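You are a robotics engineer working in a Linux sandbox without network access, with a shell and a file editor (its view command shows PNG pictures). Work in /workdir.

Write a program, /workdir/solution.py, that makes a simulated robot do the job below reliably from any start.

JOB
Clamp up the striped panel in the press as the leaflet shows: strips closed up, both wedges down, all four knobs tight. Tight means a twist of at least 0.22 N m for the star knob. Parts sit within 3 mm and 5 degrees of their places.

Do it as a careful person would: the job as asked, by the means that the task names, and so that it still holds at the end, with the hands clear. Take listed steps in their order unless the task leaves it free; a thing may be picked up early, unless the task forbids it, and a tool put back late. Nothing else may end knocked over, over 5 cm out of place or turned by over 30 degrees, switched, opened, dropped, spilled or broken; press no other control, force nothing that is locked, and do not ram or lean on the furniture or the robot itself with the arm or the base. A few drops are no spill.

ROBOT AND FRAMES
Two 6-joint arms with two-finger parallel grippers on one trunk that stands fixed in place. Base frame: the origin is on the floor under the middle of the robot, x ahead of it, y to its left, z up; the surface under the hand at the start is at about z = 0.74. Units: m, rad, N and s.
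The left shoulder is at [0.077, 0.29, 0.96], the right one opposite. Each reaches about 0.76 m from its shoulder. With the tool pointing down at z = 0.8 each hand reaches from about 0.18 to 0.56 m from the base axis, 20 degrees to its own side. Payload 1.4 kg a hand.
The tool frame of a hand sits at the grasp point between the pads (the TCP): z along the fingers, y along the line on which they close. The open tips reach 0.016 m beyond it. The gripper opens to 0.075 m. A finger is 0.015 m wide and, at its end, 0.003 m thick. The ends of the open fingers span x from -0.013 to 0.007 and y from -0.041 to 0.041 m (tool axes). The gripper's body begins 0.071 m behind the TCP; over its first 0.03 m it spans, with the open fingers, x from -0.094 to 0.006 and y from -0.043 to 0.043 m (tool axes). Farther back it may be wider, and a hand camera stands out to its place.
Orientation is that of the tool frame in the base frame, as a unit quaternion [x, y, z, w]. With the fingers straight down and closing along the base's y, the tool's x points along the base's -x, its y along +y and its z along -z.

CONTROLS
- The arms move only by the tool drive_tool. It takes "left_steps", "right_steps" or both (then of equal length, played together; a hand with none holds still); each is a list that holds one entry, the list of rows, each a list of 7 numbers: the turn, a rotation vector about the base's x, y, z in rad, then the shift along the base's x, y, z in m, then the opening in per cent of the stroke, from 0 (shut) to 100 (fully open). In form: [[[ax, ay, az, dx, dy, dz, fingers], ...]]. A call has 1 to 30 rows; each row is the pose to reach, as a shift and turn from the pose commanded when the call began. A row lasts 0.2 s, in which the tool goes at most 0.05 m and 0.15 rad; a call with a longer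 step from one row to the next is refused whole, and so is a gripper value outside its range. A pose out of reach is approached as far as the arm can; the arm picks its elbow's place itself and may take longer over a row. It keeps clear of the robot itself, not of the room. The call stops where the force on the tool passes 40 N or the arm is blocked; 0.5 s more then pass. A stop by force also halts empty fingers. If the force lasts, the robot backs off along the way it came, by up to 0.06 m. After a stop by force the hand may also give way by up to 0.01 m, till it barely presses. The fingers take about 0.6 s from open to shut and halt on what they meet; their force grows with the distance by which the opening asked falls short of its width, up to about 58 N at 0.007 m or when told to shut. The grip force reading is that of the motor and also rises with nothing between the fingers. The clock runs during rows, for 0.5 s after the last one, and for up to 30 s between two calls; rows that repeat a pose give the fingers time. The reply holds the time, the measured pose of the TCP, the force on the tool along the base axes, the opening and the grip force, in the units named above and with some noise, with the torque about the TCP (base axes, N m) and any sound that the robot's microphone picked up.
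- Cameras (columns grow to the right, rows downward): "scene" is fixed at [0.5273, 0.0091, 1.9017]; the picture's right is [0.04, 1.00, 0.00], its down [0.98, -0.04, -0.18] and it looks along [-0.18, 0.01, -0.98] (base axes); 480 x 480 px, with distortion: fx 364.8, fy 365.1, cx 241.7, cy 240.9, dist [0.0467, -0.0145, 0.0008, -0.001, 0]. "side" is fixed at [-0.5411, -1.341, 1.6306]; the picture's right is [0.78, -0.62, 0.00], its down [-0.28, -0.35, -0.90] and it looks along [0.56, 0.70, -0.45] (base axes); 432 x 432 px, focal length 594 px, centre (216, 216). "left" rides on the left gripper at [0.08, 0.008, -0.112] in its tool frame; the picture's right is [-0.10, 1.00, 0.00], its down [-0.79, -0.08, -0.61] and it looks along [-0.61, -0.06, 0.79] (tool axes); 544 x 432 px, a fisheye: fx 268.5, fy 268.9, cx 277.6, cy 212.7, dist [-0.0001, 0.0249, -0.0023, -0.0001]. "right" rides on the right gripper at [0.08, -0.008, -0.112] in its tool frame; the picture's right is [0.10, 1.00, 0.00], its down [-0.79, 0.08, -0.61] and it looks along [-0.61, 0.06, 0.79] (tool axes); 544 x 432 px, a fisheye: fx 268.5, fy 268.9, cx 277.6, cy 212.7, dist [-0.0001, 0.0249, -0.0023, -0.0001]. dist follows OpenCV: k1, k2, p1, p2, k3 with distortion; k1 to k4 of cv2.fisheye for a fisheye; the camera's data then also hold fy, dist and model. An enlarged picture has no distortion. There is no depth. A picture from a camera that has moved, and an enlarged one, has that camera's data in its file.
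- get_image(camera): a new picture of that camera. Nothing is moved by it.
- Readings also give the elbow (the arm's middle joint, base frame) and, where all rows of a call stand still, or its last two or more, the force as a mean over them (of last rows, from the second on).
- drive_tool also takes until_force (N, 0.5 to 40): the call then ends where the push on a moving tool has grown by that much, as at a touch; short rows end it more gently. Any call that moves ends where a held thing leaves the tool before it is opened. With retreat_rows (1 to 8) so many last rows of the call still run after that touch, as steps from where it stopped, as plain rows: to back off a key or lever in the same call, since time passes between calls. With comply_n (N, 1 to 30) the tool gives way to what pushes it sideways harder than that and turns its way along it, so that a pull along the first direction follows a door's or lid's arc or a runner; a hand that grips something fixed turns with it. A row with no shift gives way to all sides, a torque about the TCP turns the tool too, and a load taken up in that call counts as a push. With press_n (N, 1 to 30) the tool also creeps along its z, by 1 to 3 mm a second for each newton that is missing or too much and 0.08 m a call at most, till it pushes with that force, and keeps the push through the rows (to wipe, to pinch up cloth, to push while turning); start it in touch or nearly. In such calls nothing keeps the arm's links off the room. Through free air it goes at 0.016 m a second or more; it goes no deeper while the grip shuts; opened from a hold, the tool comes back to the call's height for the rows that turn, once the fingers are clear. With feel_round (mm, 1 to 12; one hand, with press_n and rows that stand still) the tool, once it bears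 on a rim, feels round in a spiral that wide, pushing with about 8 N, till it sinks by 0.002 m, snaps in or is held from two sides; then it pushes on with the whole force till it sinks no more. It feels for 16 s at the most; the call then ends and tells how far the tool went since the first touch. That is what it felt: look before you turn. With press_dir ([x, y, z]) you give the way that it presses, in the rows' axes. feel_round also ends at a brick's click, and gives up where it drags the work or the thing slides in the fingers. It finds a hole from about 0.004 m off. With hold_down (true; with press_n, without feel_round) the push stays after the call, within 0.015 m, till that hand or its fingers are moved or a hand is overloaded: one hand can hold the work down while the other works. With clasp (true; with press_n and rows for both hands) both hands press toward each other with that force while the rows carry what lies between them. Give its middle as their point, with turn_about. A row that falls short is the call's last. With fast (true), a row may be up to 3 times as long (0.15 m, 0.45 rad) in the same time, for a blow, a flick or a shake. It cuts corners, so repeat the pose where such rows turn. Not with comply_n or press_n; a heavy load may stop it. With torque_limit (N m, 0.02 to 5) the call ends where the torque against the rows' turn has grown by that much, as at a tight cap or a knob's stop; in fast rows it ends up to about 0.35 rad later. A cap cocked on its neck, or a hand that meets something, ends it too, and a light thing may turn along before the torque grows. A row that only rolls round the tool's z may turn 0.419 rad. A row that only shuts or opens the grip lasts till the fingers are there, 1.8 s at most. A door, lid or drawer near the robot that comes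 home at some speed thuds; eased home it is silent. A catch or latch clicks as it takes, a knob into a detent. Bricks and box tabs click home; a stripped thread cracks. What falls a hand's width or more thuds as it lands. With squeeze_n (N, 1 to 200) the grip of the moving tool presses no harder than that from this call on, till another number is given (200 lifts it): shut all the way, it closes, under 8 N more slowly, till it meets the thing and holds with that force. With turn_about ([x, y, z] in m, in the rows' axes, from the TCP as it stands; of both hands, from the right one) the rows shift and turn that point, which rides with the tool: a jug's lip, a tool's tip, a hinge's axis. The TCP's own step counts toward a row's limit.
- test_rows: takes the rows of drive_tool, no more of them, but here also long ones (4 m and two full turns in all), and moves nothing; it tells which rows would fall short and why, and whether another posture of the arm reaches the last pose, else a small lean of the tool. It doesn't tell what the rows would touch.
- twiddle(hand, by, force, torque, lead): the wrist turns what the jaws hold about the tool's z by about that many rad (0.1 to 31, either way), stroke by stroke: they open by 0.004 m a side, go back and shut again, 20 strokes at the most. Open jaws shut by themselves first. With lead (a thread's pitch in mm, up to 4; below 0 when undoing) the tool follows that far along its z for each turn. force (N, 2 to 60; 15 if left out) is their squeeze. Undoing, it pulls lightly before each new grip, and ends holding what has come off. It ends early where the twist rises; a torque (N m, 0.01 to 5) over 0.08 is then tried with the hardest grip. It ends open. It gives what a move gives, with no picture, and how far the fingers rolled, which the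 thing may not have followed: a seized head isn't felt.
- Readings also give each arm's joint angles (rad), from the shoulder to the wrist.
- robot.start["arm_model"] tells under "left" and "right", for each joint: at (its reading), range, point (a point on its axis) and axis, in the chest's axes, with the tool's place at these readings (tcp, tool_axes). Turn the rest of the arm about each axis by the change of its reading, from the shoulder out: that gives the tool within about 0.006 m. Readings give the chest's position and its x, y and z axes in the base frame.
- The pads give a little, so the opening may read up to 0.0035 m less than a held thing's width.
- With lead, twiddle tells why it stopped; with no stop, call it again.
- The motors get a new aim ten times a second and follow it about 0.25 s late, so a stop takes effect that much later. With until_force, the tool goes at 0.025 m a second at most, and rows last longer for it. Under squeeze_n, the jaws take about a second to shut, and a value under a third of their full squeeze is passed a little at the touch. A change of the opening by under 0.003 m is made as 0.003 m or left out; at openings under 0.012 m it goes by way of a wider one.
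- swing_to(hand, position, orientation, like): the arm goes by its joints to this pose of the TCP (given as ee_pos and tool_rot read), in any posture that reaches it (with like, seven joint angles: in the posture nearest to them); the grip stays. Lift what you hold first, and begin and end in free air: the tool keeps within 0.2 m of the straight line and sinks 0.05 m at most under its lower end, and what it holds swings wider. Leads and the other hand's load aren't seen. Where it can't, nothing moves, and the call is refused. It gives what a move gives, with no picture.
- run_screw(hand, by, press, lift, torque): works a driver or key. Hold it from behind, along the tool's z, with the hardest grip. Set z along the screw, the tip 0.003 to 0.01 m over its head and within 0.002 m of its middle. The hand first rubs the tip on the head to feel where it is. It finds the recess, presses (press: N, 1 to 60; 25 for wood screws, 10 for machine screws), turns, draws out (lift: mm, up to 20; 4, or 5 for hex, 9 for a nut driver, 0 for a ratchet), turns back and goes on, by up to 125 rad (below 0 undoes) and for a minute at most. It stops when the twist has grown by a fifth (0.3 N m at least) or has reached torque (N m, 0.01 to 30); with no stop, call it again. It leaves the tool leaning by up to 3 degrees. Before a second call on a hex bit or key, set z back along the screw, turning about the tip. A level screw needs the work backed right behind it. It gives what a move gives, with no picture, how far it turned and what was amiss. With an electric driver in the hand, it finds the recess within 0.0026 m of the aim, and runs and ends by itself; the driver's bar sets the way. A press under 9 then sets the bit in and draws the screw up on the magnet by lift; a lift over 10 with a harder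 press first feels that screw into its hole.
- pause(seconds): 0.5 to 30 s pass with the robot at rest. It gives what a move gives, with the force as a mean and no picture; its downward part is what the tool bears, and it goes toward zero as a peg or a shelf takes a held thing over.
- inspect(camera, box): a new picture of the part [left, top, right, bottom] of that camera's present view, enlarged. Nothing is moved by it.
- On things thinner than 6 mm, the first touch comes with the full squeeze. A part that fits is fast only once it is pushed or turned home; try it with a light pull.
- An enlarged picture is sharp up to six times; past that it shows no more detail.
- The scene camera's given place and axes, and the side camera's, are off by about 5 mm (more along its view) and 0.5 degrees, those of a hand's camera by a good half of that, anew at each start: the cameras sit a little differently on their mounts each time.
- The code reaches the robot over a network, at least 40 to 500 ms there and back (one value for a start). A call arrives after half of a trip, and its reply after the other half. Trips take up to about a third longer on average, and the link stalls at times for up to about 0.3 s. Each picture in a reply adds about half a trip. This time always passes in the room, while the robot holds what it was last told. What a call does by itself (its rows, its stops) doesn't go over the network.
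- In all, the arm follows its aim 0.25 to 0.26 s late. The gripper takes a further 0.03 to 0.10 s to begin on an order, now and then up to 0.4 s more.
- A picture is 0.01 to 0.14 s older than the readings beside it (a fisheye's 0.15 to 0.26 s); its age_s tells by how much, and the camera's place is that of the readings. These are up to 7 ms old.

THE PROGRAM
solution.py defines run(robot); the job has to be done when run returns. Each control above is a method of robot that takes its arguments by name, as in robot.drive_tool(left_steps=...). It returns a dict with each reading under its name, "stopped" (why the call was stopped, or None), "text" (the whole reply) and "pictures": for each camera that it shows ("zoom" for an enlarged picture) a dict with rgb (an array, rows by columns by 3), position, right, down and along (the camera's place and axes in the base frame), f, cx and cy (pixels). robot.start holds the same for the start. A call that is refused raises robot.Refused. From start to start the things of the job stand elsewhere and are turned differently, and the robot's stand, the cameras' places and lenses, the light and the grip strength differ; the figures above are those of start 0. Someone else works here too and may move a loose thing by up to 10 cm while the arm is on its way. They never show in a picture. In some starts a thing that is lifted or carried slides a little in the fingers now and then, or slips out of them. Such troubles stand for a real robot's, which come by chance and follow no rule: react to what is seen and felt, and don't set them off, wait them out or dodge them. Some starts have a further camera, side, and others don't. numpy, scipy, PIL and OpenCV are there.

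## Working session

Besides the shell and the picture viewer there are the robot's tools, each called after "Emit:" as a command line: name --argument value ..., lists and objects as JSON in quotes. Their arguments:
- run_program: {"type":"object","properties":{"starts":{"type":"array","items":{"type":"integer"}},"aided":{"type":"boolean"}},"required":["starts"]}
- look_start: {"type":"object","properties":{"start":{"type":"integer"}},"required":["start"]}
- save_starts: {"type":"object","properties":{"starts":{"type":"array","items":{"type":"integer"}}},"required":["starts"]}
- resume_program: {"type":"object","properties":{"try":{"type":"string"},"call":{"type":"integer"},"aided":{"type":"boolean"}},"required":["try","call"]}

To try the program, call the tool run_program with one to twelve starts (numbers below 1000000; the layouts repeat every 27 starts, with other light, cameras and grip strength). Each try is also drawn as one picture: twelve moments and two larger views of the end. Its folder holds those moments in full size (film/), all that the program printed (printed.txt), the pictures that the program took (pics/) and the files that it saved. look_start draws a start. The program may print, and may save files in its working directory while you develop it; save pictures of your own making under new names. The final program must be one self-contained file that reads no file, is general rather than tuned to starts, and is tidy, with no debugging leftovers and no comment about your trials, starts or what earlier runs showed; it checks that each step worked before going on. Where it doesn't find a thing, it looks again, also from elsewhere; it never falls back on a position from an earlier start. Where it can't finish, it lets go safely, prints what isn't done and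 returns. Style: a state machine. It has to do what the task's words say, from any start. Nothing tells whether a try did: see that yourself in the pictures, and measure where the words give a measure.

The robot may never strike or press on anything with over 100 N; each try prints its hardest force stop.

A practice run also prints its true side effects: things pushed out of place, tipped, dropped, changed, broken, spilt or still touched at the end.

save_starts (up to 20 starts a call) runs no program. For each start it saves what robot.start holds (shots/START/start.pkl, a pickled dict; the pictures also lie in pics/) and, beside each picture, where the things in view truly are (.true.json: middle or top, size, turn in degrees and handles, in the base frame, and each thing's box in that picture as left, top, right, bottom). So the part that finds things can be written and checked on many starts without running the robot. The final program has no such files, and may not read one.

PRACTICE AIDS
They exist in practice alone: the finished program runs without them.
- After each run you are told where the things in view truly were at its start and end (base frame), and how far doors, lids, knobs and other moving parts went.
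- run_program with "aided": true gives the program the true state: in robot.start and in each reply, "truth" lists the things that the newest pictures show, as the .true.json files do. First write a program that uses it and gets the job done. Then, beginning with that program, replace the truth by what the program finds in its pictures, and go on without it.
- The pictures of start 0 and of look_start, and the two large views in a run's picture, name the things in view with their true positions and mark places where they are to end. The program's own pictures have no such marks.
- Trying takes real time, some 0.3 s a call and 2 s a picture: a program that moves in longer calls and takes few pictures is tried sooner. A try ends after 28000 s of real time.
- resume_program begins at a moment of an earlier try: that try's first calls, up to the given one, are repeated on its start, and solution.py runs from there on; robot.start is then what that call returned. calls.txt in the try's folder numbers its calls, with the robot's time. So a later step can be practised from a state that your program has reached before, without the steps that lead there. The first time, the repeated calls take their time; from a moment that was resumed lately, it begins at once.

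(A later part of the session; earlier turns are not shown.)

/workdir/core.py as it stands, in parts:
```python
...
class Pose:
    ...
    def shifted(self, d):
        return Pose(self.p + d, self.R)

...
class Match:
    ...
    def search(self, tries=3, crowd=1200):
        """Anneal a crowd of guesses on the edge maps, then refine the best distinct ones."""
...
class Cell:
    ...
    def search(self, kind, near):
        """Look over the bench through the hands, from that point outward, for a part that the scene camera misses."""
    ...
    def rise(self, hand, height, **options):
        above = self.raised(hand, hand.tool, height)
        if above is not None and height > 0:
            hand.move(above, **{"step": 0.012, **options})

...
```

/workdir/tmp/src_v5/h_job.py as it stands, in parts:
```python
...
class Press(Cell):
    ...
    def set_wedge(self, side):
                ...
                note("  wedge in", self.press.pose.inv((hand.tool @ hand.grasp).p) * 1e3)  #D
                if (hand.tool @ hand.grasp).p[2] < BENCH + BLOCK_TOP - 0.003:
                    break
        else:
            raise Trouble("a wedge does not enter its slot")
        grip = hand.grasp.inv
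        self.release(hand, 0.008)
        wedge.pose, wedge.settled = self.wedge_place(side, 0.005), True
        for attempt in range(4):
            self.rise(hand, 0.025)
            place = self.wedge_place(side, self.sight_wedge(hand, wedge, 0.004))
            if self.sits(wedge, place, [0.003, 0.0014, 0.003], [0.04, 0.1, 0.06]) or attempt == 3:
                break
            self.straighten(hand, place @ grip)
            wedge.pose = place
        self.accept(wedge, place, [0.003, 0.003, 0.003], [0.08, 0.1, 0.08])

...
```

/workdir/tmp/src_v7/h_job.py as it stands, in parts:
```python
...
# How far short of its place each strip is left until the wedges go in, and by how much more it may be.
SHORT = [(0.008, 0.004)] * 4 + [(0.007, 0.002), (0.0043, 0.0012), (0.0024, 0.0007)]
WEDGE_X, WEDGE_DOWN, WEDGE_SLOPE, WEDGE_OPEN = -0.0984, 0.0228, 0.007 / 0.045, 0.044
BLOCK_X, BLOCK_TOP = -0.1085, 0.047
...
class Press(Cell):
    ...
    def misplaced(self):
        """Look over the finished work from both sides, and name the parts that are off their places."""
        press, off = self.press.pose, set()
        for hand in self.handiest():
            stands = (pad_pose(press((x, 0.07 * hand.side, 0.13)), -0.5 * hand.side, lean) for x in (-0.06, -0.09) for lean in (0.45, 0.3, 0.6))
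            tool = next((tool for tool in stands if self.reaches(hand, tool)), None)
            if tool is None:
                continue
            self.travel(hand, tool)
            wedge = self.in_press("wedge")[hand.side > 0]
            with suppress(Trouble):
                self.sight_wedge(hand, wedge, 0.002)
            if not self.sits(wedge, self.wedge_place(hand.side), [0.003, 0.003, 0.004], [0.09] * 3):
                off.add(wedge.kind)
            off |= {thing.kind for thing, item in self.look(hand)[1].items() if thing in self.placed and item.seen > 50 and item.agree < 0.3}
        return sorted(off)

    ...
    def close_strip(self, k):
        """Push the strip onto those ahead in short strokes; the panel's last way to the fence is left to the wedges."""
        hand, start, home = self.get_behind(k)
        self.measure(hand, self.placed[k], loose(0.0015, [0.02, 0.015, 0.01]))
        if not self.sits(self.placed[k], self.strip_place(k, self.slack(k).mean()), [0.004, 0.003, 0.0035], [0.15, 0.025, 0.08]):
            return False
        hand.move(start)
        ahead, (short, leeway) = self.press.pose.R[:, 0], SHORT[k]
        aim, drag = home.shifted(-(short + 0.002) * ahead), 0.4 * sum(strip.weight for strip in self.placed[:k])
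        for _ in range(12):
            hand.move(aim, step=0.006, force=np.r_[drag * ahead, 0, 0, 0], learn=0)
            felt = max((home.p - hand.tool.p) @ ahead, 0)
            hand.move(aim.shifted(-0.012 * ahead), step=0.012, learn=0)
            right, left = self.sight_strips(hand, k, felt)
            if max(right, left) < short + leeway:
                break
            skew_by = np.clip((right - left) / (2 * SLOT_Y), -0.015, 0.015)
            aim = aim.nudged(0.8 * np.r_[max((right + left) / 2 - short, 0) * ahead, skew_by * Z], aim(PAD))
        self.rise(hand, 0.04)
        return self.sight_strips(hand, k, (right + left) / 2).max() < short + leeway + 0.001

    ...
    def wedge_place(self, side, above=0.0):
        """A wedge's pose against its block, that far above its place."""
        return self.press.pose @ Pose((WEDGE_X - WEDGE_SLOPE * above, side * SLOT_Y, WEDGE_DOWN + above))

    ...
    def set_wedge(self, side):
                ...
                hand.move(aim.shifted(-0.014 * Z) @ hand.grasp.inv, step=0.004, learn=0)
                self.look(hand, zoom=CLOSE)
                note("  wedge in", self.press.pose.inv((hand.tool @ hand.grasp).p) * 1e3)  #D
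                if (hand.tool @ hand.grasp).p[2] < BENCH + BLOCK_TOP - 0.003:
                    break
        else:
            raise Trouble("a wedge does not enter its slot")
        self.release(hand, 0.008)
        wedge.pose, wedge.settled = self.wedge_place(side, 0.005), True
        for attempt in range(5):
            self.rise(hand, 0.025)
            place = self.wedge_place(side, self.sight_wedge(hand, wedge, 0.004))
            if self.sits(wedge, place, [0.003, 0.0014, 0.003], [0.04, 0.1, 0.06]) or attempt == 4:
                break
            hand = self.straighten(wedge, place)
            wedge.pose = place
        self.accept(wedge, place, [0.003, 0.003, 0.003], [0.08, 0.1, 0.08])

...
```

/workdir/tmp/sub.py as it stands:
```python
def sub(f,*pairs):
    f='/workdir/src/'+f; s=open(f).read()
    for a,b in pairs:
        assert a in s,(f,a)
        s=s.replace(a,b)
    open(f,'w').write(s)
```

```bash
cd /workdir; cat > tmp/w4.py <<'E'
import glob,re,sys,numpy as np
rows=[]
for f in sorted(sum([glob.glob(f'runs/{r}_start*/notes.txt') for r in sys.argv[1:]],[])):
    L=open(f).read().splitlines()
    slack=None; w=[]; cur=None; truths=[]
    for l in L:
        if l.startswith('strip 6 short'):
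            slack=[float(x) for x in re.search(r'slack \[([^\]]*)\]',l).group(1).split()]
        if l.startswith('STATE SET_WEDGE'): cur=dict(ins=[],sits=0,miss=0,ys=[]); w.append(cur)
        if l.startswith('STATE DRIVE'): cur=None
        if cur is not None:
            if 'wedge miss' in l: cur['miss']+=1
            if 'wedge in' in l: cur['ins'].append([float(x) for x in re.search(r'\[([^\]]*)\]',l).group(1).split()])
            if l.startswith('SITS wedge'): cur['sits']+=1
        if l.startswith('TRUTH'):
            we=[[int(v) for v in m.split(',')] for m in re.findall(r'we\[([^\]]*)\]',l)]
            truths.append(sorted(we,key=lambda p:p[1]))
    w=[c for c in w if c['sits']]
    if len(w)!=2 or len(truths)<1 or len(truths[0])!=2: print(f,'skip',len(w),len(truths)); continue
    for i in range(2):
        exp=45.5+(slack[i]-0.5)/0.1556
        z=[t[i][2] if len(t)==2 else 0 for t in truths]
        print(f[5:17],'RL'[i],'slack %.1f'%slack[i],'exp %.0f'%exp,'z',z,'lost %.1f'%((exp-z[0])*0.1556),'straighten',w[i]['sits']-2,'miss',w[i]['miss'],'in',np.round(w[i]['ins'],1).tolist())
        rows.append((i,slack[i],z[0],w[i]['sits']-2))
r=np.array(rows)
for i in (0,1):
  for s in (0,1,2):
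    m=(r[:,0]==i)&(np.minimum(r[:,3],2)==s)
    if m.any(): print('side',i,'straighten',s,'n',m.sum(),'lost',np.mean(r[m,1]-0.5-(r[m,2]-45.5)*.1556).round(2),'sunk',(r[m,2]<=44).sum())
E
python tmp/w4.py 059 061
```

```text
059_start312 R slack 2.8 exp 60 z [52, 45, 45, 44] lost 1.3 straighten 0 miss 3 in [[-100.6, -101.3, 38.3]]
059_start312 L slack 2.7 exp 60 z [54, 45, 45, 44] lost 0.9 straighten 0 miss 2 in [[-100.4, 100.4, 39.6]]
059_start313 R slack 2.8 exp 60 z [54, 44, 44, 43] lost 1.0 straighten 0 miss 1 in [[-101.3, -99.6, 41.6]]
059_start313 L slack 2.5 exp 59 z [53, 45, 45, 44] lost 0.9 straighten 0 miss 1 in [[-101.1, 100.2, 40.8]]
059_start314 R slack 1.3 exp 51 z [44, 43, 43, 43] lost 1.0 straighten 0 miss 2 in [[-99.5, -99.6, 41.1]]
059_start314 L slack 1.7 exp 53 z [49, 45, 45, 44] lost 0.7 straighten 0 miss 2 in [[-100.7, 100.3, 39.5]]
059_start315 R slack 2.6 exp 59 z [53, 43, 43, 43] lost 0.9 straighten 0 miss 5 in [[-101.2, -100.3, 41.3]]
059_start315 L slack 2.3 exp 57 z [52, 46, 46, 44] lost 0.8 straighten 0 miss 2 in [[-101.0, 100.7, 39.5]]
059_start316 R slack 3.2 exp 63 z [52, 45, 45, 45] lost 1.7 straighten 1 miss 3 in [[-101.1, -98.7, 40.0]]
059_start316 L slack 1.4 exp 51 z [46, 44, 44, 44] lost 0.8 straighten 1 miss 2 in [[-98.5, 102.1, 40.7]]
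059_start317 R slack 3.0 exp 61 z [55, 45, 45, 44] lost 1.0 straighten 0 miss 1 in [[-101.2, -100.2, 40.1]]
059_start317 L slack 2.5 exp 58 z [51, 44, 44, 43] lost 1.1 straighten 0 miss 2 in [[-99.9, 99.8, 40.7]]
059_start318 R slack 2.4 exp 58 z [48, 44, 44, 43] lost 1.5 straighten 1 miss 2 in [[-101.2, -100.3, 39.1]]
059_start318 L slack 2.2 exp 56 z [49, 45, 45, 44] lost 1.1 straighten 1 miss 3 in [[-100.6, 98.8, 40.2]]
059_start325 R slack 2.8 exp 60 z [54, 44, 44, 44] lost 1.0 straighten 0 miss 1 in [[-100.9, -99.6, 40.9]]
059_start325 L slack 2.9 exp 61 z [52, 44, 44, 43] lost 1.4 straighten 0 miss 1 in [[-101.2, 101.2, 41.6]]
059_start329 R slack 2.3 exp 57 z [51, 44, 44, 44] lost 1.0 straighten 0 miss 3 in [[-99.3, -100.4, 40.3]]
059_start329 L slack 2.1 exp 56 z [50, 45, 45, 45] lost 0.9 straighten 0 miss 1 in [[-101.0, 100.4, 40.0]]
059_start335 R slack 2.4 exp 58 z [52, 44, 44, 43] lost 0.9 straighten 0 miss 1 in [[-101.1, -99.8, 41.1]]
059_start335 L slack 2.3 exp 57 z [49, 45, 45, 44] lost 1.3 straighten 1 miss 3 in [[-101.1, 100.6, 38.3]]
061_start412 R slack 2.1 exp 56 z [43, 43, 43, 43] lost 2.0 straighten 1 miss 1 in [[-101.0, -100.8, 38.7]]
061_start412 L slack 2.5 exp 58 z [46, 46, 46, 45] lost 1.9 straighten 1 miss 3 in [[-100.8, 98.1, 39.7]]
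061_start413 R slack 3.1 exp 62 z [54, 45, 45, 44] lost 1.3 straighten 1 miss 2 in [[-101.0, -99.3, 40.6]]
061_start413 L slack 1.2 exp 50 z [43, 43, 43, 42] lost 1.1 straighten 1 miss 1 in [[-100.3, 100.4, 40.4]]
061_start414 R slack 2.7 exp 60 z [53, 44, 44, 43] lost 1.0 straighten 1 miss 3 in [[-100.9, -100.0, 37.9]]
061_start414 L slack 2.2 exp 56 z [50, 43, 43, 42] lost 1.0 straighten 0 miss 3 in [[-101.4, 99.9, 39.4]]
061_start415 R slack 3.2 exp 63 z [57, 45, 45, 44] lost 0.9 straighten 0 miss 3 in [[-101.5, -99.1, 40.6]]
061_start415 L slack 2.9 exp 61 z [56, 45, 45, 44] lost 0.8 straighten 0 miss 1 in [[-101.1, 99.7, 40.5]]
061_start416 R slack 2.6 exp 59 z [43, 43, 43, 42] lost 2.5 straighten 4 miss 3 in [[-101.2, -100.7, 40.0]]
061_start416 L slack 2.5 exp 58 z [54, 45, 45, 44] lost 0.6 straighten 1 miss 2 in [[-100.3, 99.9, 40.7]]
061_start417 R slack 2.3 exp 57 z [47, 45, 45, 44] lost 1.5 straighten 0 miss 3 in [[-101.0, -100.4, 38.2]]
061_start417 L slack 2.6 exp 59 z [51, 45, 45, 44] lost 1.2 straighten 0 miss 4 in [[-100.4, 102.3, 40.6]]
061_start418 R slack 1.4 exp 51 z [44, 44, 44, 44] lost 1.1 straighten 0 miss 2 in [[-100.6, -100.0, 39.6]]
061_start418 L slack 1.5 exp 52 z [44, 44, 44, 43] lost 1.2 straighten 0 miss 3 in [[-100.3, 101.5, 42.0]]
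061_start419 R slack 2.5 exp 59 z [50, 43, 43, 43, 43, 43] lost 1.3 straighten 0 miss 1 in [[-99.9, -99.4, 42.8]]
061_start419 L slack 2.4 exp 58 z [53, 46, 46, 46, 46, 44] lost 0.7 straighten 0 miss 3 in [[-101.5, 99.9, 39.2]]
061_start420 R slack 3.2 exp 63 z [54, 45, 45, 44] lost 1.4 straighten 1 miss 2 in [[-100.4, -99.2, 40.3]]
061_start420 L slack 2.4 exp 58 z [49, 45, 45, 44] lost 1.4 straighten 1 miss 4 in [[-100.9, 101.0, 41.3]]
061_start421 R slack 1.2 exp 50 z [44, 44, 44, 44, 44, 43] lost 0.9 straighten 0 miss 2 in [[-100.9, -100.5, 40.4]]
061_start421 L slack 0.7 exp 47 z [41, 41, 41, 41, 41, 42] lost 0.9 straighten 1 miss 2 in [[-100.0, 101.1, 40.8]]
061_start422 R slack 2.5 exp 58 z [53, 44, 44, 43] lost 0.8 straighten 0 miss 1 in [[-101.1, -99.7, 40.0]]
061_start422 L slack 2.5 exp 59 z [52, 44, 44, 43] lost 1.0 straighten 0 miss 3 in [[-101.0, 100.5, 38.7]]
061_start423 R slack 2.3 exp 57 z [51, 43, 43, 43] lost 1.0 straighten 0 miss 4 in [[-101.2, -99.2, 40.2]]
061_start423 L slack 1.8 exp 54 z [48, 46, 46, 45] lost 0.9 straighten 0 miss 3 in [[-100.5, 99.6, 39.5]]
side 0 straighten 0 n 15 lost 1.04 sunk 3
side 0 straighten 1 n 6 lost 1.49 sunk 1
side 0 straighten 2 n 1 lost 2.48 sunk 1
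side 1 straighten 0 n 14 lost 0.97 sunk 1
side 1 straighten 1 n 8 lost 1.14 sunk 2
```

```bash
cd /workdir; for d in runs/059_start3* runs/061_start4*; do echo "$(basename $d) $(grep -E '^strip 6 short' $d/notes.txt | sed -E 's/strip 6 short ([0-9.]{1,3})[0-9]* slack (\[[^]]*\]).*/\1\2/' | tr '\n' ' ')"; done; grep -E "STATE|TROUBLE|wedge" runs/061_start412/notes.txt | grep -v guess | awk '/SET_WEDGE/{f=1} f' | head -20 | cut -c1-150; sed -n 1,140p src/d_hand.py
```

```text
059_start312 2.0[2.64 2.74] 2.6[2.78 2.72] 
059_start313 1.0[2.64 2.34] 2.4[2.8  2.53] 
059_start314 2.5[3.31 3.09] 0.0[1.16 1.59] 1.3[1.3  1.72] 
059_start315 2.0[2.59 2.3 ] 2.4[2.57 2.33] 
059_start316 0.9[3.08 1.51] 2.2[3.23 1.4 ] 
059_start317 2.1[3.24 2.28] 1.9[2.37 2.45] 2.4[2.95 2.45] 
059_start318 2.3[3.25 2.91] 1.8[2.21 2.03] 2.1[2.37 2.18] 
059_start325 2.8[3.93 3.  ] 2.9[3.39 3.2 ] 2.0[2.81 2.71] 2.7[2.81 2.87] 
059_start329 2.6[3.07 3.2 ] 1.2[2.33 1.98] 2.1[2.32 2.14] 
059_start335 1.6[2.28 2.24] 2.2[2.37 2.32] 
061_start412 3.4[4.12 3.6 ] 1.8[3.18 2.86] 2.7[2.15 2.43] 2.2[2.13 2.46] 
061_start413 2.1[3.45 1.66] 1.3[3.04 1.26] 2.1[3.12 1.19] 
061_start414 2.6[3.61 2.92] 1.7[2.55 2.1 ] 2.3[2.7  2.18] 
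061_start415 3.5[3.76 4.3 ] 3.7[3.67 3.73] 2.3[2.92 2.95] 2.9[3.21 2.94] 
061_start416 3.6[3.78 3.92] 2.5[3.35 3.74] 1.8[2.57 2.41] 2.4[2.59 2.47] 
061_start417 2.1[2.49 2.52] 2.5[2.28 2.57] 
061_start418 2.4[4.25 2.81] 2.3[3.65 2.75] 2.6[3.49 2.52] 2.4[3.53 2.36] 0.0[1.16 1.3 ] 1.2[1.35 1.49] 
061_start419 1.5[2.57 2.23] 2.4[2.55 2.4 ] 
061_start420 2.5[3.57 2.61] 2.8[2.91 2.55] 2.7[3.2  2.43] 
061_start421 0.1[1.19 0.63] 0.9[1.21 0.72] 
061_start422 2.1[3.34 2.98] 1.4[2.32 2.5 ] 2.4[2.48 2.55] 
061_start423 0.7[2.36 1.77] 2.0[2.32 1.76] 
STATE SET_WEDGE 273 446.3
FETCH wedge right lean 0.15  cost 0 0 [ 0.49 -0.39  0.74] 0.0 direct
look right agree 0.7456 cam [ 0.24  0.62  0.24  0.19 -0.72  0.7 ] [('press', 669, 0.54, 0.0), ('bar', 176, 0.99, 0.95), ('bar', 186, 0.98, 0.84), ('kn
pick wedge seen off [-0.08  0.33  0.    0.    0.   -7.11] 1.0
gripped wedge 0.029 0.03 off [ 1.72 -0.49  0.02]
look right agree 0.7266 cam [-0.24 -0.38  0.07 -0.05 -0.2  -0.32] [('press', 677, 0.55, 0.0), ('bar', 181, 0.99, 0.92), ('bar', 139, 0.97, 0.84), ('kn
look right agree 0.9026 cam [-0.8  -0.19  0.04  1.05 -0.42 -0.91] [('press', 639, 0.88, 0.0), ('wide ash', 166, 0.97, 0.88), ('narrow ash', 86, 0.9, 0
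look right agree 0.9145 cam [ 0.02 -0.59 -0.54 -0.88  0.58 -0.51] [('press', 643, 0.89, 0.0), ('wide ash', 162, 0.99, 0.98), ('narrow ash', 89, 0.93, 
  wedge miss [ 0.38 -2.51 -0.  ] [ 1.18  5.49 -0.15  2.66]
look right agree 0.9044 cam [-0.22  0.3  -0.3  -0.1  -0.13 -0.36] [('press', 626, 0.88, 0.0), ('wide ash', 168, 0.97, 0.88), ('narrow ash', 79, 0.92, 
  wedge miss [0.76 2.69 0.  ] [-0.92  0.02 -3.8   0.37]
look right agree 0.9039 cam [ 0.01  0.04  0.04  0.09 -0.16 -0.8 ] [('press', 631, 0.88, 0.0), ('wide ash', 159, 0.98, 0.88), ('narrow ash', 80, 0.92, 
  wedge miss [-2.02 -0.82  0.  ] [-0.05  0.12 -0.49  1.55]
look right agree 0.8994 cam [-0.08  0.13  0.03  0.38 -0.29 -0.1 ] [('press', 627, 0.86, 0.0), ('wide ash', 163, 0.97, 0.88), ('narrow ash', 79, 0.94, 
  wedge miss [-0.21 -0.84 -0.  ] [ 1.48  1.75 -0.52 -1.  ]
look right agree 0.9206 cam [-0.08 -0.07 -0.16 -0.37 -0.39  0.62] [('press', 616, 0.88, 0.0), ('wide ash', 163, 0.98, 0.79), ('narrow ash', 74, 1.0, 1
  wedge in [-100.92  -99.18   39.02]
  retry wedge 0.3117 0.1818
look right agree 0.8996 cam [ 0.18 -0.24  0.34  1.32 -0.41 -0.01] [('press', 650, 0.88, 0.0), ('wide ash', 184, 0.99, 0.92), ('narrow ash', 89, 0.94, 
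TROUBLE the wedge is not where it was expected


# ---------------------------------------------------------------- one arm

STROKE = 0.075
MOUNT = {"left": Pose((0.08, 0.008, -0.1117), rot([-0.4961, -0.5473, 1.6017])),
         "right": Pose((0.08, -0.008, -0.1113), rot([-0.5330, -0.4837, 1.4156]))}
PLAY = np.array([3.2, 1.0, 0.2, 0.6, 1.4, 1.0]) * 1e-3
FRICTION = np.array([4.5, 15.5, 9.0, 9.5, 9.7, 7.7]) * 1e-3
USUAL_LEAD = np.array([-FRICTION, FRICTION]) + [0, -0.0007, -0.0023, 0.0009, 0, 0]
STIFFNESS = np.array([80.0, 80.0, 80.0, 10.0, 10.0, 10.0])
STRETCHED = 0.75
FLEX = np.array([0, 0.83, 0.12, 6.9, 7.8, 0]) * 1e-3
# What the readings leave out: joint offsets, the base's and the tip's twist, a passing twist, the wrist's flex.
ERROR_MEAN = np.r_[0, 3, 3, 22, 0, 0, 6, 0, -2, 0, -15, 0, np.zeros(13)] * 1e-3
PASSING = np.r_[[0.5] * 3, [1.7] * 3] * 1e-3
ERROR_SPREAD = np.r_[np.r_[5, 7, 4, 35, 16, 30, 15, 13, 6, 7, 9, 12, 2.5, 2.5, 2.5, 6, 6, 6] * 1e-3, PASSING, 2.5e-3]

FINGER_OUTLINES = np.array([[[3.8, 0.1, 15.2], [-4.4, 0, 15.0], [-6.7, 0, 14.4], [-19.0, 0, 0.2], [-31.0, 0.7, -13.4]],
                            [[3.8, 0.1, 15.2], [6.5, 1.5, 12.4], [6.4, 2.9, 5.2], [6.7, 6.4, -15.4], [8.8, 11.2, -29.7]]]) * 1e-3
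FINGER_SECTIONS = np.array([[-6, 5, 2, 16], [-13, 7, 3, 8], [-33, 7, 6.5, -15], [-80, 10, 26, -68]]) * 1e-3
TRUNK = Shape([box(-0.1, 0.165, -0.436, 0.436, 0.795, 0.857)],
              solids=[post(SHOULDER_X, s * SHOULDER_Y, 0.06, 0.857, 1.0) for s in (-1, 1)], step=0.01)
# The room that the robot itself keeps free round a hand, whatever its opening.
BULK = Shape([box(-0.095, 0.010, -0.062, 0.062, -0.085, -0.042)], step=0.01, solids=[
    np.r_[box(-0.013, 0.007, -0.047, 0.047, 0.015, 0.016), box(-0.06, 0.01, -0.062, 0.062, -0.043, -0.042)],
    box(-0.085, -0.005, -0.045, 0.045, -0.21, -0.085), box(0.06, 0.103, -0.022, 0.022, -0.133, -0.1)])
_HANDS = {}


class Trouble(Exception):
    """A step did not go as planned."""


def hand_shape(width):
    """The gripper and its camera in the tool's frame, with the fingers' outlines as edges."""
    key = round(width, 4)
    if key not in _HANDS:
        solids = [box(-0.094, 0.010, -0.045, 0.045, -0.105, -0.066), box(-0.085, -0.005, -0.04, 0.04, -0.21, -0.105),
                  box(-0.0105, 0.0105, -0.027, 0.027, -0.023, -0.001) @ rot(0.657 * Y) + [0.08, 0, -0.1115]]
        curves = []
        for s in (-1, 1):
            sections = [[[x, s * (key / 2 + y), z] for x in (x0, x1) for y in (0, thick)] for x0, x1, thick, z in FINGER_SECTIONS]
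            solids += [np.array(sections[0] + sections[1] + sections[2]), np.array(sections[2] + sections[3])]
            for outline in (FINGER_OUTLINES + [0, key / 2, 0]) * [1, s, 1]:
                curves += [line_samples(a, b, 0.001) for a, b in zip(outline, outline[1:])]
        _HANDS[key] = shape = Shape(curves=curves, solids=solids)
        shape.skin = np.r_[shape.corners, shape.P[::5]]
    return _HANDS[key]


def gravity_torque(side, q):
    tool, points, axes = chain(side, q)
    centres = np.r_[(points[1:4] + points[2:5]) / 2, tool([[-0.044, 0, -0.09]])]
    carried = np.array([11.8, 9.8, 4.4, 9.8]) * (np.arange(6)[:, None] <= [1, 2, 3, 5])
    lever = carried @ centres - carried.sum(1)[:, None] * points
    return axes[:, 1] * lever[:, 0] - axes[:, 0] * lever[:, 1]


class Hand:
    """Moves one arm by its joints, and learns from its camera where the readings are wrong."""

    def __init__(self, robot, name):
        self.robot, self.name, self.side = robot, name, SIDE[name]
        self.mount, self.lens = MOUNT[name], View(robot.start["pictures"][name])
        self.rest = Pose((0.08, 0.47 * self.side, 1.0), tool_axes(1.45 * self.side))
        self.errors, self.cov = ERROR_MEAN.copy(), np.diag(ERROR_SPREAD ** 2)
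        self.lead = USUAL_LEAD
        self.q = np.delete(robot.start[name + "_joint angles"], 2)
        self._read(robot.start)
        self.aim, self.looked_at = self.motors.copy(), self.q
        self.opening, self.parked = STROKE, False
        self.held = self.grasp = self.slip = None

    def _read(self, reply):
        q = np.delete(reply[self.name + "_joint angles"], 2)
        told = Pose(reply[self.name + "_ee_pos"], Rotation.from_quat(reply[self.name + "_tool_rot"]).as_matrix())
        weight = np.r_[[5e3] * 3, [1e3] * 3]
        self.motors = q + np.linalg.lstsq(np.r_[jacobian(self.side, q) * weight[:, None], np.eye(6) * 2e3],
                                          np.r_[forward(self.side, q).twist_to(told) * weight, np.zeros(6)], rcond=None)[0]
        self.q = np.clip(self.q, self.motors - PLAY, self.motors + PLAY)
        self.width = reply[self.name + "_grip_width"]
        self.force, self.moment = np.array(reply[self.name + "_ft_force"]), np.array(reply[self.name + "_moment"])

    def _heed(self, reply):
        """Take the readings of a call; after a stop the robot aims at where the arm has got to."""
        self._read(reply)
        if reply["stopped"] or "is now the measured one" in reply["text"]:
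            self.aim = self.motors.copy()
            raise Trouble(f"the {self.name} arm stopped: {reply['stopped']}")

    # ---- where the tool truly is

    def _model(self, errors):
        base = Pose().nudged(errors[6:12], shoulder(self.side))
        return base, Pose.of(errors[12:18] + errors[18:24]), FLEX + np.eye(6)[3] * errors[24]

    def tool_at(self, q, errors=None):
        errors = self.errors if errors is None else errors
        base, tip, flex = self._model(errors)
        return base @ forward(self.side, q + errors[:6] + flex * gravity_torque(self.side, q)) @ tip

    @property
    def tool(self):
        return self.tool_at(self.q)

    def solve(self, pose, room=0.0):
        """The joint readings that bring the tool to this pose, or None."""
        base, tip, flex = self._model(self.errors)
        q = inverse(self.side, base.inv @ pose @ tip.inv)
        if q is not None:
            q = q - self.errors[:6]
            q = q - flex * gravity_torque(self.side, q)
        return q if joint_room(q) >= room else None

    def trunk_gap(self, q, held=None, grasp=None):
        """How near the hand, and what it holds, come to the robot's own trunk."""
        told = forward(self.side, q)
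        bodies = [(BULK, told)] + ([(held.shape, told @ grasp)] if held else [])
        return min(gap_between(TRUNK, shape, pose, 0.02) for shape, pose in bodies)

    def picture(self, zoom=None):
        if zoom is None:
            return View(self.robot.get_image(camera=self.name)["pictures"][self.name])
        return View(self.robot.inspect(camera=self.name, box=zoom)["pictures"]["zoom"])

    def box_round(self, point, size):
        """The part of the camera's view, so many pixels wide, that shows the point."""
        middle = np.clip(self.lens.pixels((self.tool @ self.mount).inv(point)), size / 2, self.lens.size - size / 2)
        return [int(a) for a in (*(middle - size / 2), *(middle + size / 2))]

    def camera_spread(self):
        """The camera's expected pose and the twists by which the errors may move it."""
        keep = np.exp(-np.linalg.norm(self.q - self.looked_at) / 0.4 - 0.1)
        fade = np.r_[np.ones(18), [keep] * 6, 1]
        self.errors, self.looked_at = self.errors * fade, self.q
        self.cov = self.cov * np.outer(fade, fade) + np.diag(np.r_[np.zeros(18), (1 - keep ** 2) * PASSING ** 2, 0])
        camera = self.tool @ self.mount
        return camera, np.array([camera.twist_to(self.tool_at(self.q, self.errors + 0.01 * e) @ self.mount) / 0.01
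                                 for e in np.linalg.cholesky(self.cov).T]).T
```

```bash
cd /workdir; sed -n 140,258p src/d_hand.py; grep -n "wedge" src/a_base.py src/f_cell.py | cut -c1-220; grep -n "PANEL_TOP\|RUNNER_TOP" src/a_base.py | head -3; grep -n "def release" -A16 src/f_cell.py; cat dev.py | grep -n "TRUTH" -B6 -A3 | cut -c1-220
```

```text
                                 for e in np.linalg.cholesky(self.cov).T]).T

    def learn(self, match):
        root, own = np.linalg.cholesky(self.cov), match.own
        n = len(root)
        self.errors = self.errors + root @ match.z[own][:n]
        self.cov = root @ (match.cov[own, own][:n, :n] + 1e-4 * np.eye(n)) @ root.T

    def find_fingers(self):
        """Measure the camera's place on its mount from the fingers' outlines."""
        fingers = Item(hand_shape(self.width), Pose(), outline=True)
        match = Match([self.picture([180, 130, 376, 286])], MOUNT[self.name], loose(0.0025, 0.004), [fingers]).search(4, 2400)
        if fingers.agree > 0.6:
            self.mount = match.camera
        note("fingers", fingers.agree)  #D

    # ---- moving

    def settle(self):
        """Wait until the arm stands still."""
        for _ in range(5):
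            before = forward(self.side, self.motors)
            self._heed(self.robot.pause(seconds=0.5))
            if np.linalg.norm(forward(self.side, self.motors).p - before.p) < 0.0006:
                return
            note("  still moving", (forward(self.side, self.motors).p - before.p) * 1e3, self.q[2])  #D

    def park(self):
        if not self.parked:
            self.anchor(self.rest)
            self.parked = True

    def anchor(self, told):
        """Swing to a pose of the readings, which also makes the commanded pose known again."""
        turn, aim = Rotation.from_matrix(told.R).as_quat(), inverse(self.side, told)
        try:
            self._heed(self.robot.swing_to(hand=self.name, position=told.p.tolist(), orientation=turn.tolist(),
                                           like=np.insert(aim, 2, 0).tolist()))
        except self.robot.Refused as refusal:
            self.aim = self.motors.copy()
            raise Trouble(f"the {self.name} arm cannot swing: {refusal}")
        self.aim = aim

    def _drive(self, aims, **options):
        """Command these joint angles, one a row, with more rows wherever a step is too long."""
        poses = [forward(self.side, self.aim)]
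        for a, b in zip([self.aim] + aims, aims):
            step = poses[-1].twist_to(forward(self.side, b))
            n = int(max(np.linalg.norm(step[:3]) / 0.043, np.linalg.norm(step[3:]) / 0.13)) + 1
            poses += [forward(self.side, a + (b - a) * (k + 1) / n) for k in range(n)]
        fingers = float(np.clip(100 * self.opening / STROKE, 0, 100))
        self.parked = False
        for first in range(0, len(poses) - 1, 30):
            rows = [np.roll(poses[first].twist_to(pose), 3).tolist() + [fingers] for pose in poses[first + 1:first + 31]]
            reply = self.robot.drive_tool(**{self.name + "_steps": [rows]}, **options)
            self._heed(reply)
            if "out of reach" in reply["text"]:
                self.anchor(poses[first:first + 31][-1])
        self.aim = aims[-1]
        if self.aim[2] < STRETCHED:
            self.settle()

    def _give(self, q, force):
        """How far the joints' aims must lie ahead for the tool to exert this force and moment."""
        force = np.array(force, float)
        if self.held:
            tool, weight = forward(self.side, q), self.held.weight * Z
            force += np.r_[weight, np.cross(tool.R @ self.grasp(self.held.shape.middle), weight)]
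        return jacobian(self.side, q).T @ force / STIFFNESS

    def can_push(self, pose, force):
        q = self.solve(pose)
        if q is None:
            return False
        aim = q + self._give(q, force)
        return joint_room(aim) > -0.02 and self.trunk_gap(aim) > 0.005

    def follow(self, path, force=np.zeros(6), ramp=None, learn=0.25, **options):
        """Run through joint angles, leading each joint by its play and friction, and end exerting the force."""
        last, motors, aims = self.q, self.motors, []
        lead = np.clip(self.aim - motors - self._give(last, np.zeros(6)), *self.lead)
        for k, q in enumerate(path):
            moves = np.abs(q - last) > 4e-4
            ahead = np.where(moves, q + PLAY * np.sign(q - last), motors)
            lead = np.clip(lead + 5 * (ahead - motors), *self.lead)
            last, motors = np.where(moves, q, last), ahead
            aims.append(motors + lead + self._give(q, force * min((k + 1) / (ramp or len(path)), 1)))
        self._drive(aims, **options)
        note("move", self.name, len(path), "dq", (self.q - path[-1]) * 1e3, "dp", (self.tool.p - self.tool_at(path[-1]).p) * 1e3, "F", self.force, self.moment, "w", self.width)  #D
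        change = -learn * np.clip(self.motors - motors, -0.01, 0.01) * (self.lead == lead)
        self.lead = np.clip(self.lead + change, USUAL_LEAD - 0.006, USUAL_LEAD + 0.006)

    def line(self, start, poses, step, turn=0.08):
        """Joint angles along straight lines through the poses, or None if any is out of reach."""
        path = []
        for a, b in zip([start] + list(poses), poses):
            twist = a.twist_to(b)
            n = int(max(np.linalg.norm(twist[:3]) / step, np.linalg.norm(twist[3:]) / turn)) + 1
            path += [self.solve(a.nudged(twist * (k + 1) / n), -0.04) for k in range(n)]
        return None if any(q is None for q in path) else path

    def move(self, *poses, step=0.008, **options):
        path = self.line(self.tool, poses, step)
        if path is None:
            raise Trouble(f"the {self.name} arm cannot reach")
        self.follow(path, **options)

    def arrive(self, pose, last):
        """Go on to the pose, allowing for the miss at the last one; near full stretch the arm follows loosely."""
        for _ in range(2):
            miss = self.tool.p - last.p
            last = pose.shifted(-miss * np.clip(np.linalg.norm(miss) / 0.002 - 0.6, 0, 0.8))
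            self.move(last if self.solve(last, -0.04) is not None else pose, step=0.004)
            if np.linalg.norm(self.tool.p - pose.p) < 0.0025:
                return

    def set_opening(self, width):
        self.opening = min(width, STROKE)
        self._drive([self.aim])
src/a_base.py:235:def wedge_shape():
src/a_base.py:261:          "bar": bar_shape(), "wedge": wedge_shape(), "knob": knob_shape()}
src/f_cell.py:27:    return 1 if rest.tilt > 0 else {"knob": 24, "wedge": 1, "wide ash": 1}.get(kind, 2)
src/f_cell.py:55:    elif kind == "wedge":
src/f_cell.py:156:            if thing.kind == "wedge" and not thing.toppled:
src/f_cell.py:161:        if item.agree < 0.55 or item.firm < 0.25 and not (item.rides and thing.kind == "wedge"):
199:RUNNER_TOP, PANEL_TOP, BAR_TOP, STUD_TOP = 0.032, 0.050, 0.070, 0.084
213:                  box(-0.1103, FENCE_X, s * STUD_Y - 0.013, s * STUD_Y + 0.013, 0.012, RUNNER_TOP),
439:    def release(self, hand, spare=0.010):
440-        hand.held.pose = hand.tool @ hand.grasp
441-        hand.held = None
442-        hand.set_opening(hand.width + spare)
443-
444-    def hover(self, hand, pose, zoom=None):
445-        """Bring the held thing to the pose and see how it lies in the fingers; go on until the two agree."""
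446-        thing = hand.held
447-        for _ in range(4):
448-            self.travel(hand, pose @ hand.grasp.inv)
449-            if not self.look(hand, zoom=zoom, strict=False)[1][thing].found:
450-                self.rise(hand, 0.02)
451-                self.look(hand, zoom=zoom)
452-            elif np.linalg.norm((hand.tool @ hand.grasp)(thing.shape.corners) - pose(thing.shape.corners), axis=1).max() < 0.008:
453-                return
454-        raise Trouble(f"the {thing.kind} does not come to lie over its place")
455-
45-    T=job.robot.get_image(camera='scene')['truth']; s=start_no()%27; pp=pickle.load(open('/workdir/tmp/presspos.pkl','rb'))[s]
46-    job.press=Thing('press',Pose.flat(.415+.05*round((pp[0]-.415)/.05),-.07+.05*round((pp[1]+.07)/.05),BENCH))
47-    job.things=[job.press]+[Thing(k,p@Pose.flat(0,0,0,np.pi/2) if k=='wedge' else p) for k,p in true_things(T)]
48-def tell(job,h,kind='star knob',near=None):
49-    T=job.robot.get_image(camera=h.name)['truth']; near=h.tool.p if near is None else near
50-    t=min([t for t in T if t['name']==kind],key=lambda t:np.linalg.norm(np.subtract(t['centre'],near)),default=None)
51:    note('   TRUTH',t and {k:v for k,v in t.items() if k not in('name','size','box')})
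52-def attach(job,r):
53-    job.robot=job.survey.robot=r
54-    for h in job.hands: h.robot=r
--
66-        for h in job.hands:
67-            if not h.parked: job.robot.get_image(camera=h.name)
68-        job.robot.get_image(camera='scene')
69-DEV.hook=staticmethod(hook)
70-def rep(job,tag=''):
71-    T=job.robot.get_image(camera='scene').get('truth',[]); o=job.press.pose.p; o=np.array([.415+.05*round((o[0]-.415)/.05),-.07+.05*round((o[1]+.07)/.05),.74])
72:    note('TRUTH',tag,' '.join('%s%s'%(t['name'].split()[-1][:2],np.round((t['centre']-o)*1e3).astype(int).tolist()) for t in sorted(T,key=lambda t:(t['name'].split()[-1],-t['centre'][0])) if t['centre'][2]>.77 and abs
73-class Halt(Exception): pass
74-def hook(job,state):
75-    checkpoint(job,job.robot.n)
```

```bash
cd /workdir; cp -r src tmp/src_v8; cd tmp; python - <<'E'
from sub import sub
sub('h_job.py',
("(0.0043, 0.0012), (0.0024, 0.0007)]","(0.0045, 0.0012), (0.0028, 0.0005)]"),
("WEDGE_X, WEDGE_DOWN, WEDGE_SLOPE, WEDGE_OPEN = -0.0984, 0.0228,","WEDGE_X, WEDGE_DOWN, WEDGE_SLOPE, WEDGE_OPEN = -0.0986, 0.0243,"),
("self.wedge_place(hand.side), [0.003, 0.003, 0.004], [0.09] * 3)","self.wedge_place(hand.side), [0.003, 0.003, 0.004], [0.09] * 3)"),
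("home.shifted(-(short + 0.002) * ahead)","home.shifted(-(short + 0.0035) * ahead)"),
("wedge.pose, wedge.settled = self.wedge_place(side, 0.005), True","wedge.pose, wedge.settled = self.wedge_place(side, 0.006), True"),
("""        for attempt in range(5):
            self.rise(hand, 0.025)""","""        for attempt in range(4):
            self.rise(hand, 0.025)"""),
("[0.003, 0.0014, 0.003], [0.04, 0.1, 0.06]) or attempt == 4:","[0.003, 0.0015, 0.003], [0.055, 0.1, 0.06]) or attempt == 3:"),
)
E
cd ..; ./freeze.sh; diff -r src tmp/src_v8 | head -40
```

```text
diff -r src/h_job.py tmp/src_v8/h_job.py
11,12c11,12
< SHORT = [(0.008, 0.004)] * 4 + [(0.007, 0.002), (0.0045, 0.0012), (0.0028, 0.0005)]
< WEDGE_X, WEDGE_DOWN, WEDGE_SLOPE, WEDGE_OPEN = -0.0986, 0.0243, 0.007 / 0.045, 0.044
---
> SHORT = [(0.008, 0.004)] * 4 + [(0.007, 0.002), (0.0043, 0.0012), (0.0024, 0.0007)]
> WEDGE_X, WEDGE_DOWN, WEDGE_SLOPE, WEDGE_OPEN = -0.0984, 0.0228, 0.007 / 0.045, 0.044
137c137
<         aim, drag = home.shifted(-(short + 0.0035) * ahead), 0.4 * sum(strip.weight for strip in self.placed[:k])
---
>         aim, drag = home.shifted(-(short + 0.002) * ahead), 0.4 * sum(strip.weight for strip in self.placed[:k])
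197,198c197,198
<         wedge.pose, wedge.settled = self.wedge_place(side, 0.006), True
<         for attempt in range(4):
---
>         wedge.pose, wedge.settled = self.wedge_place(side, 0.005), True
>         for attempt in range(5):
201c201
<             if self.sits(wedge, place, [0.003, 0.0015, 0.003], [0.055, 0.1, 0.06]) or attempt == 3:
---
>             if self.sits(wedge, place, [0.003, 0.0014, 0.003], [0.04, 0.1, 0.06]) or attempt == 4:
```

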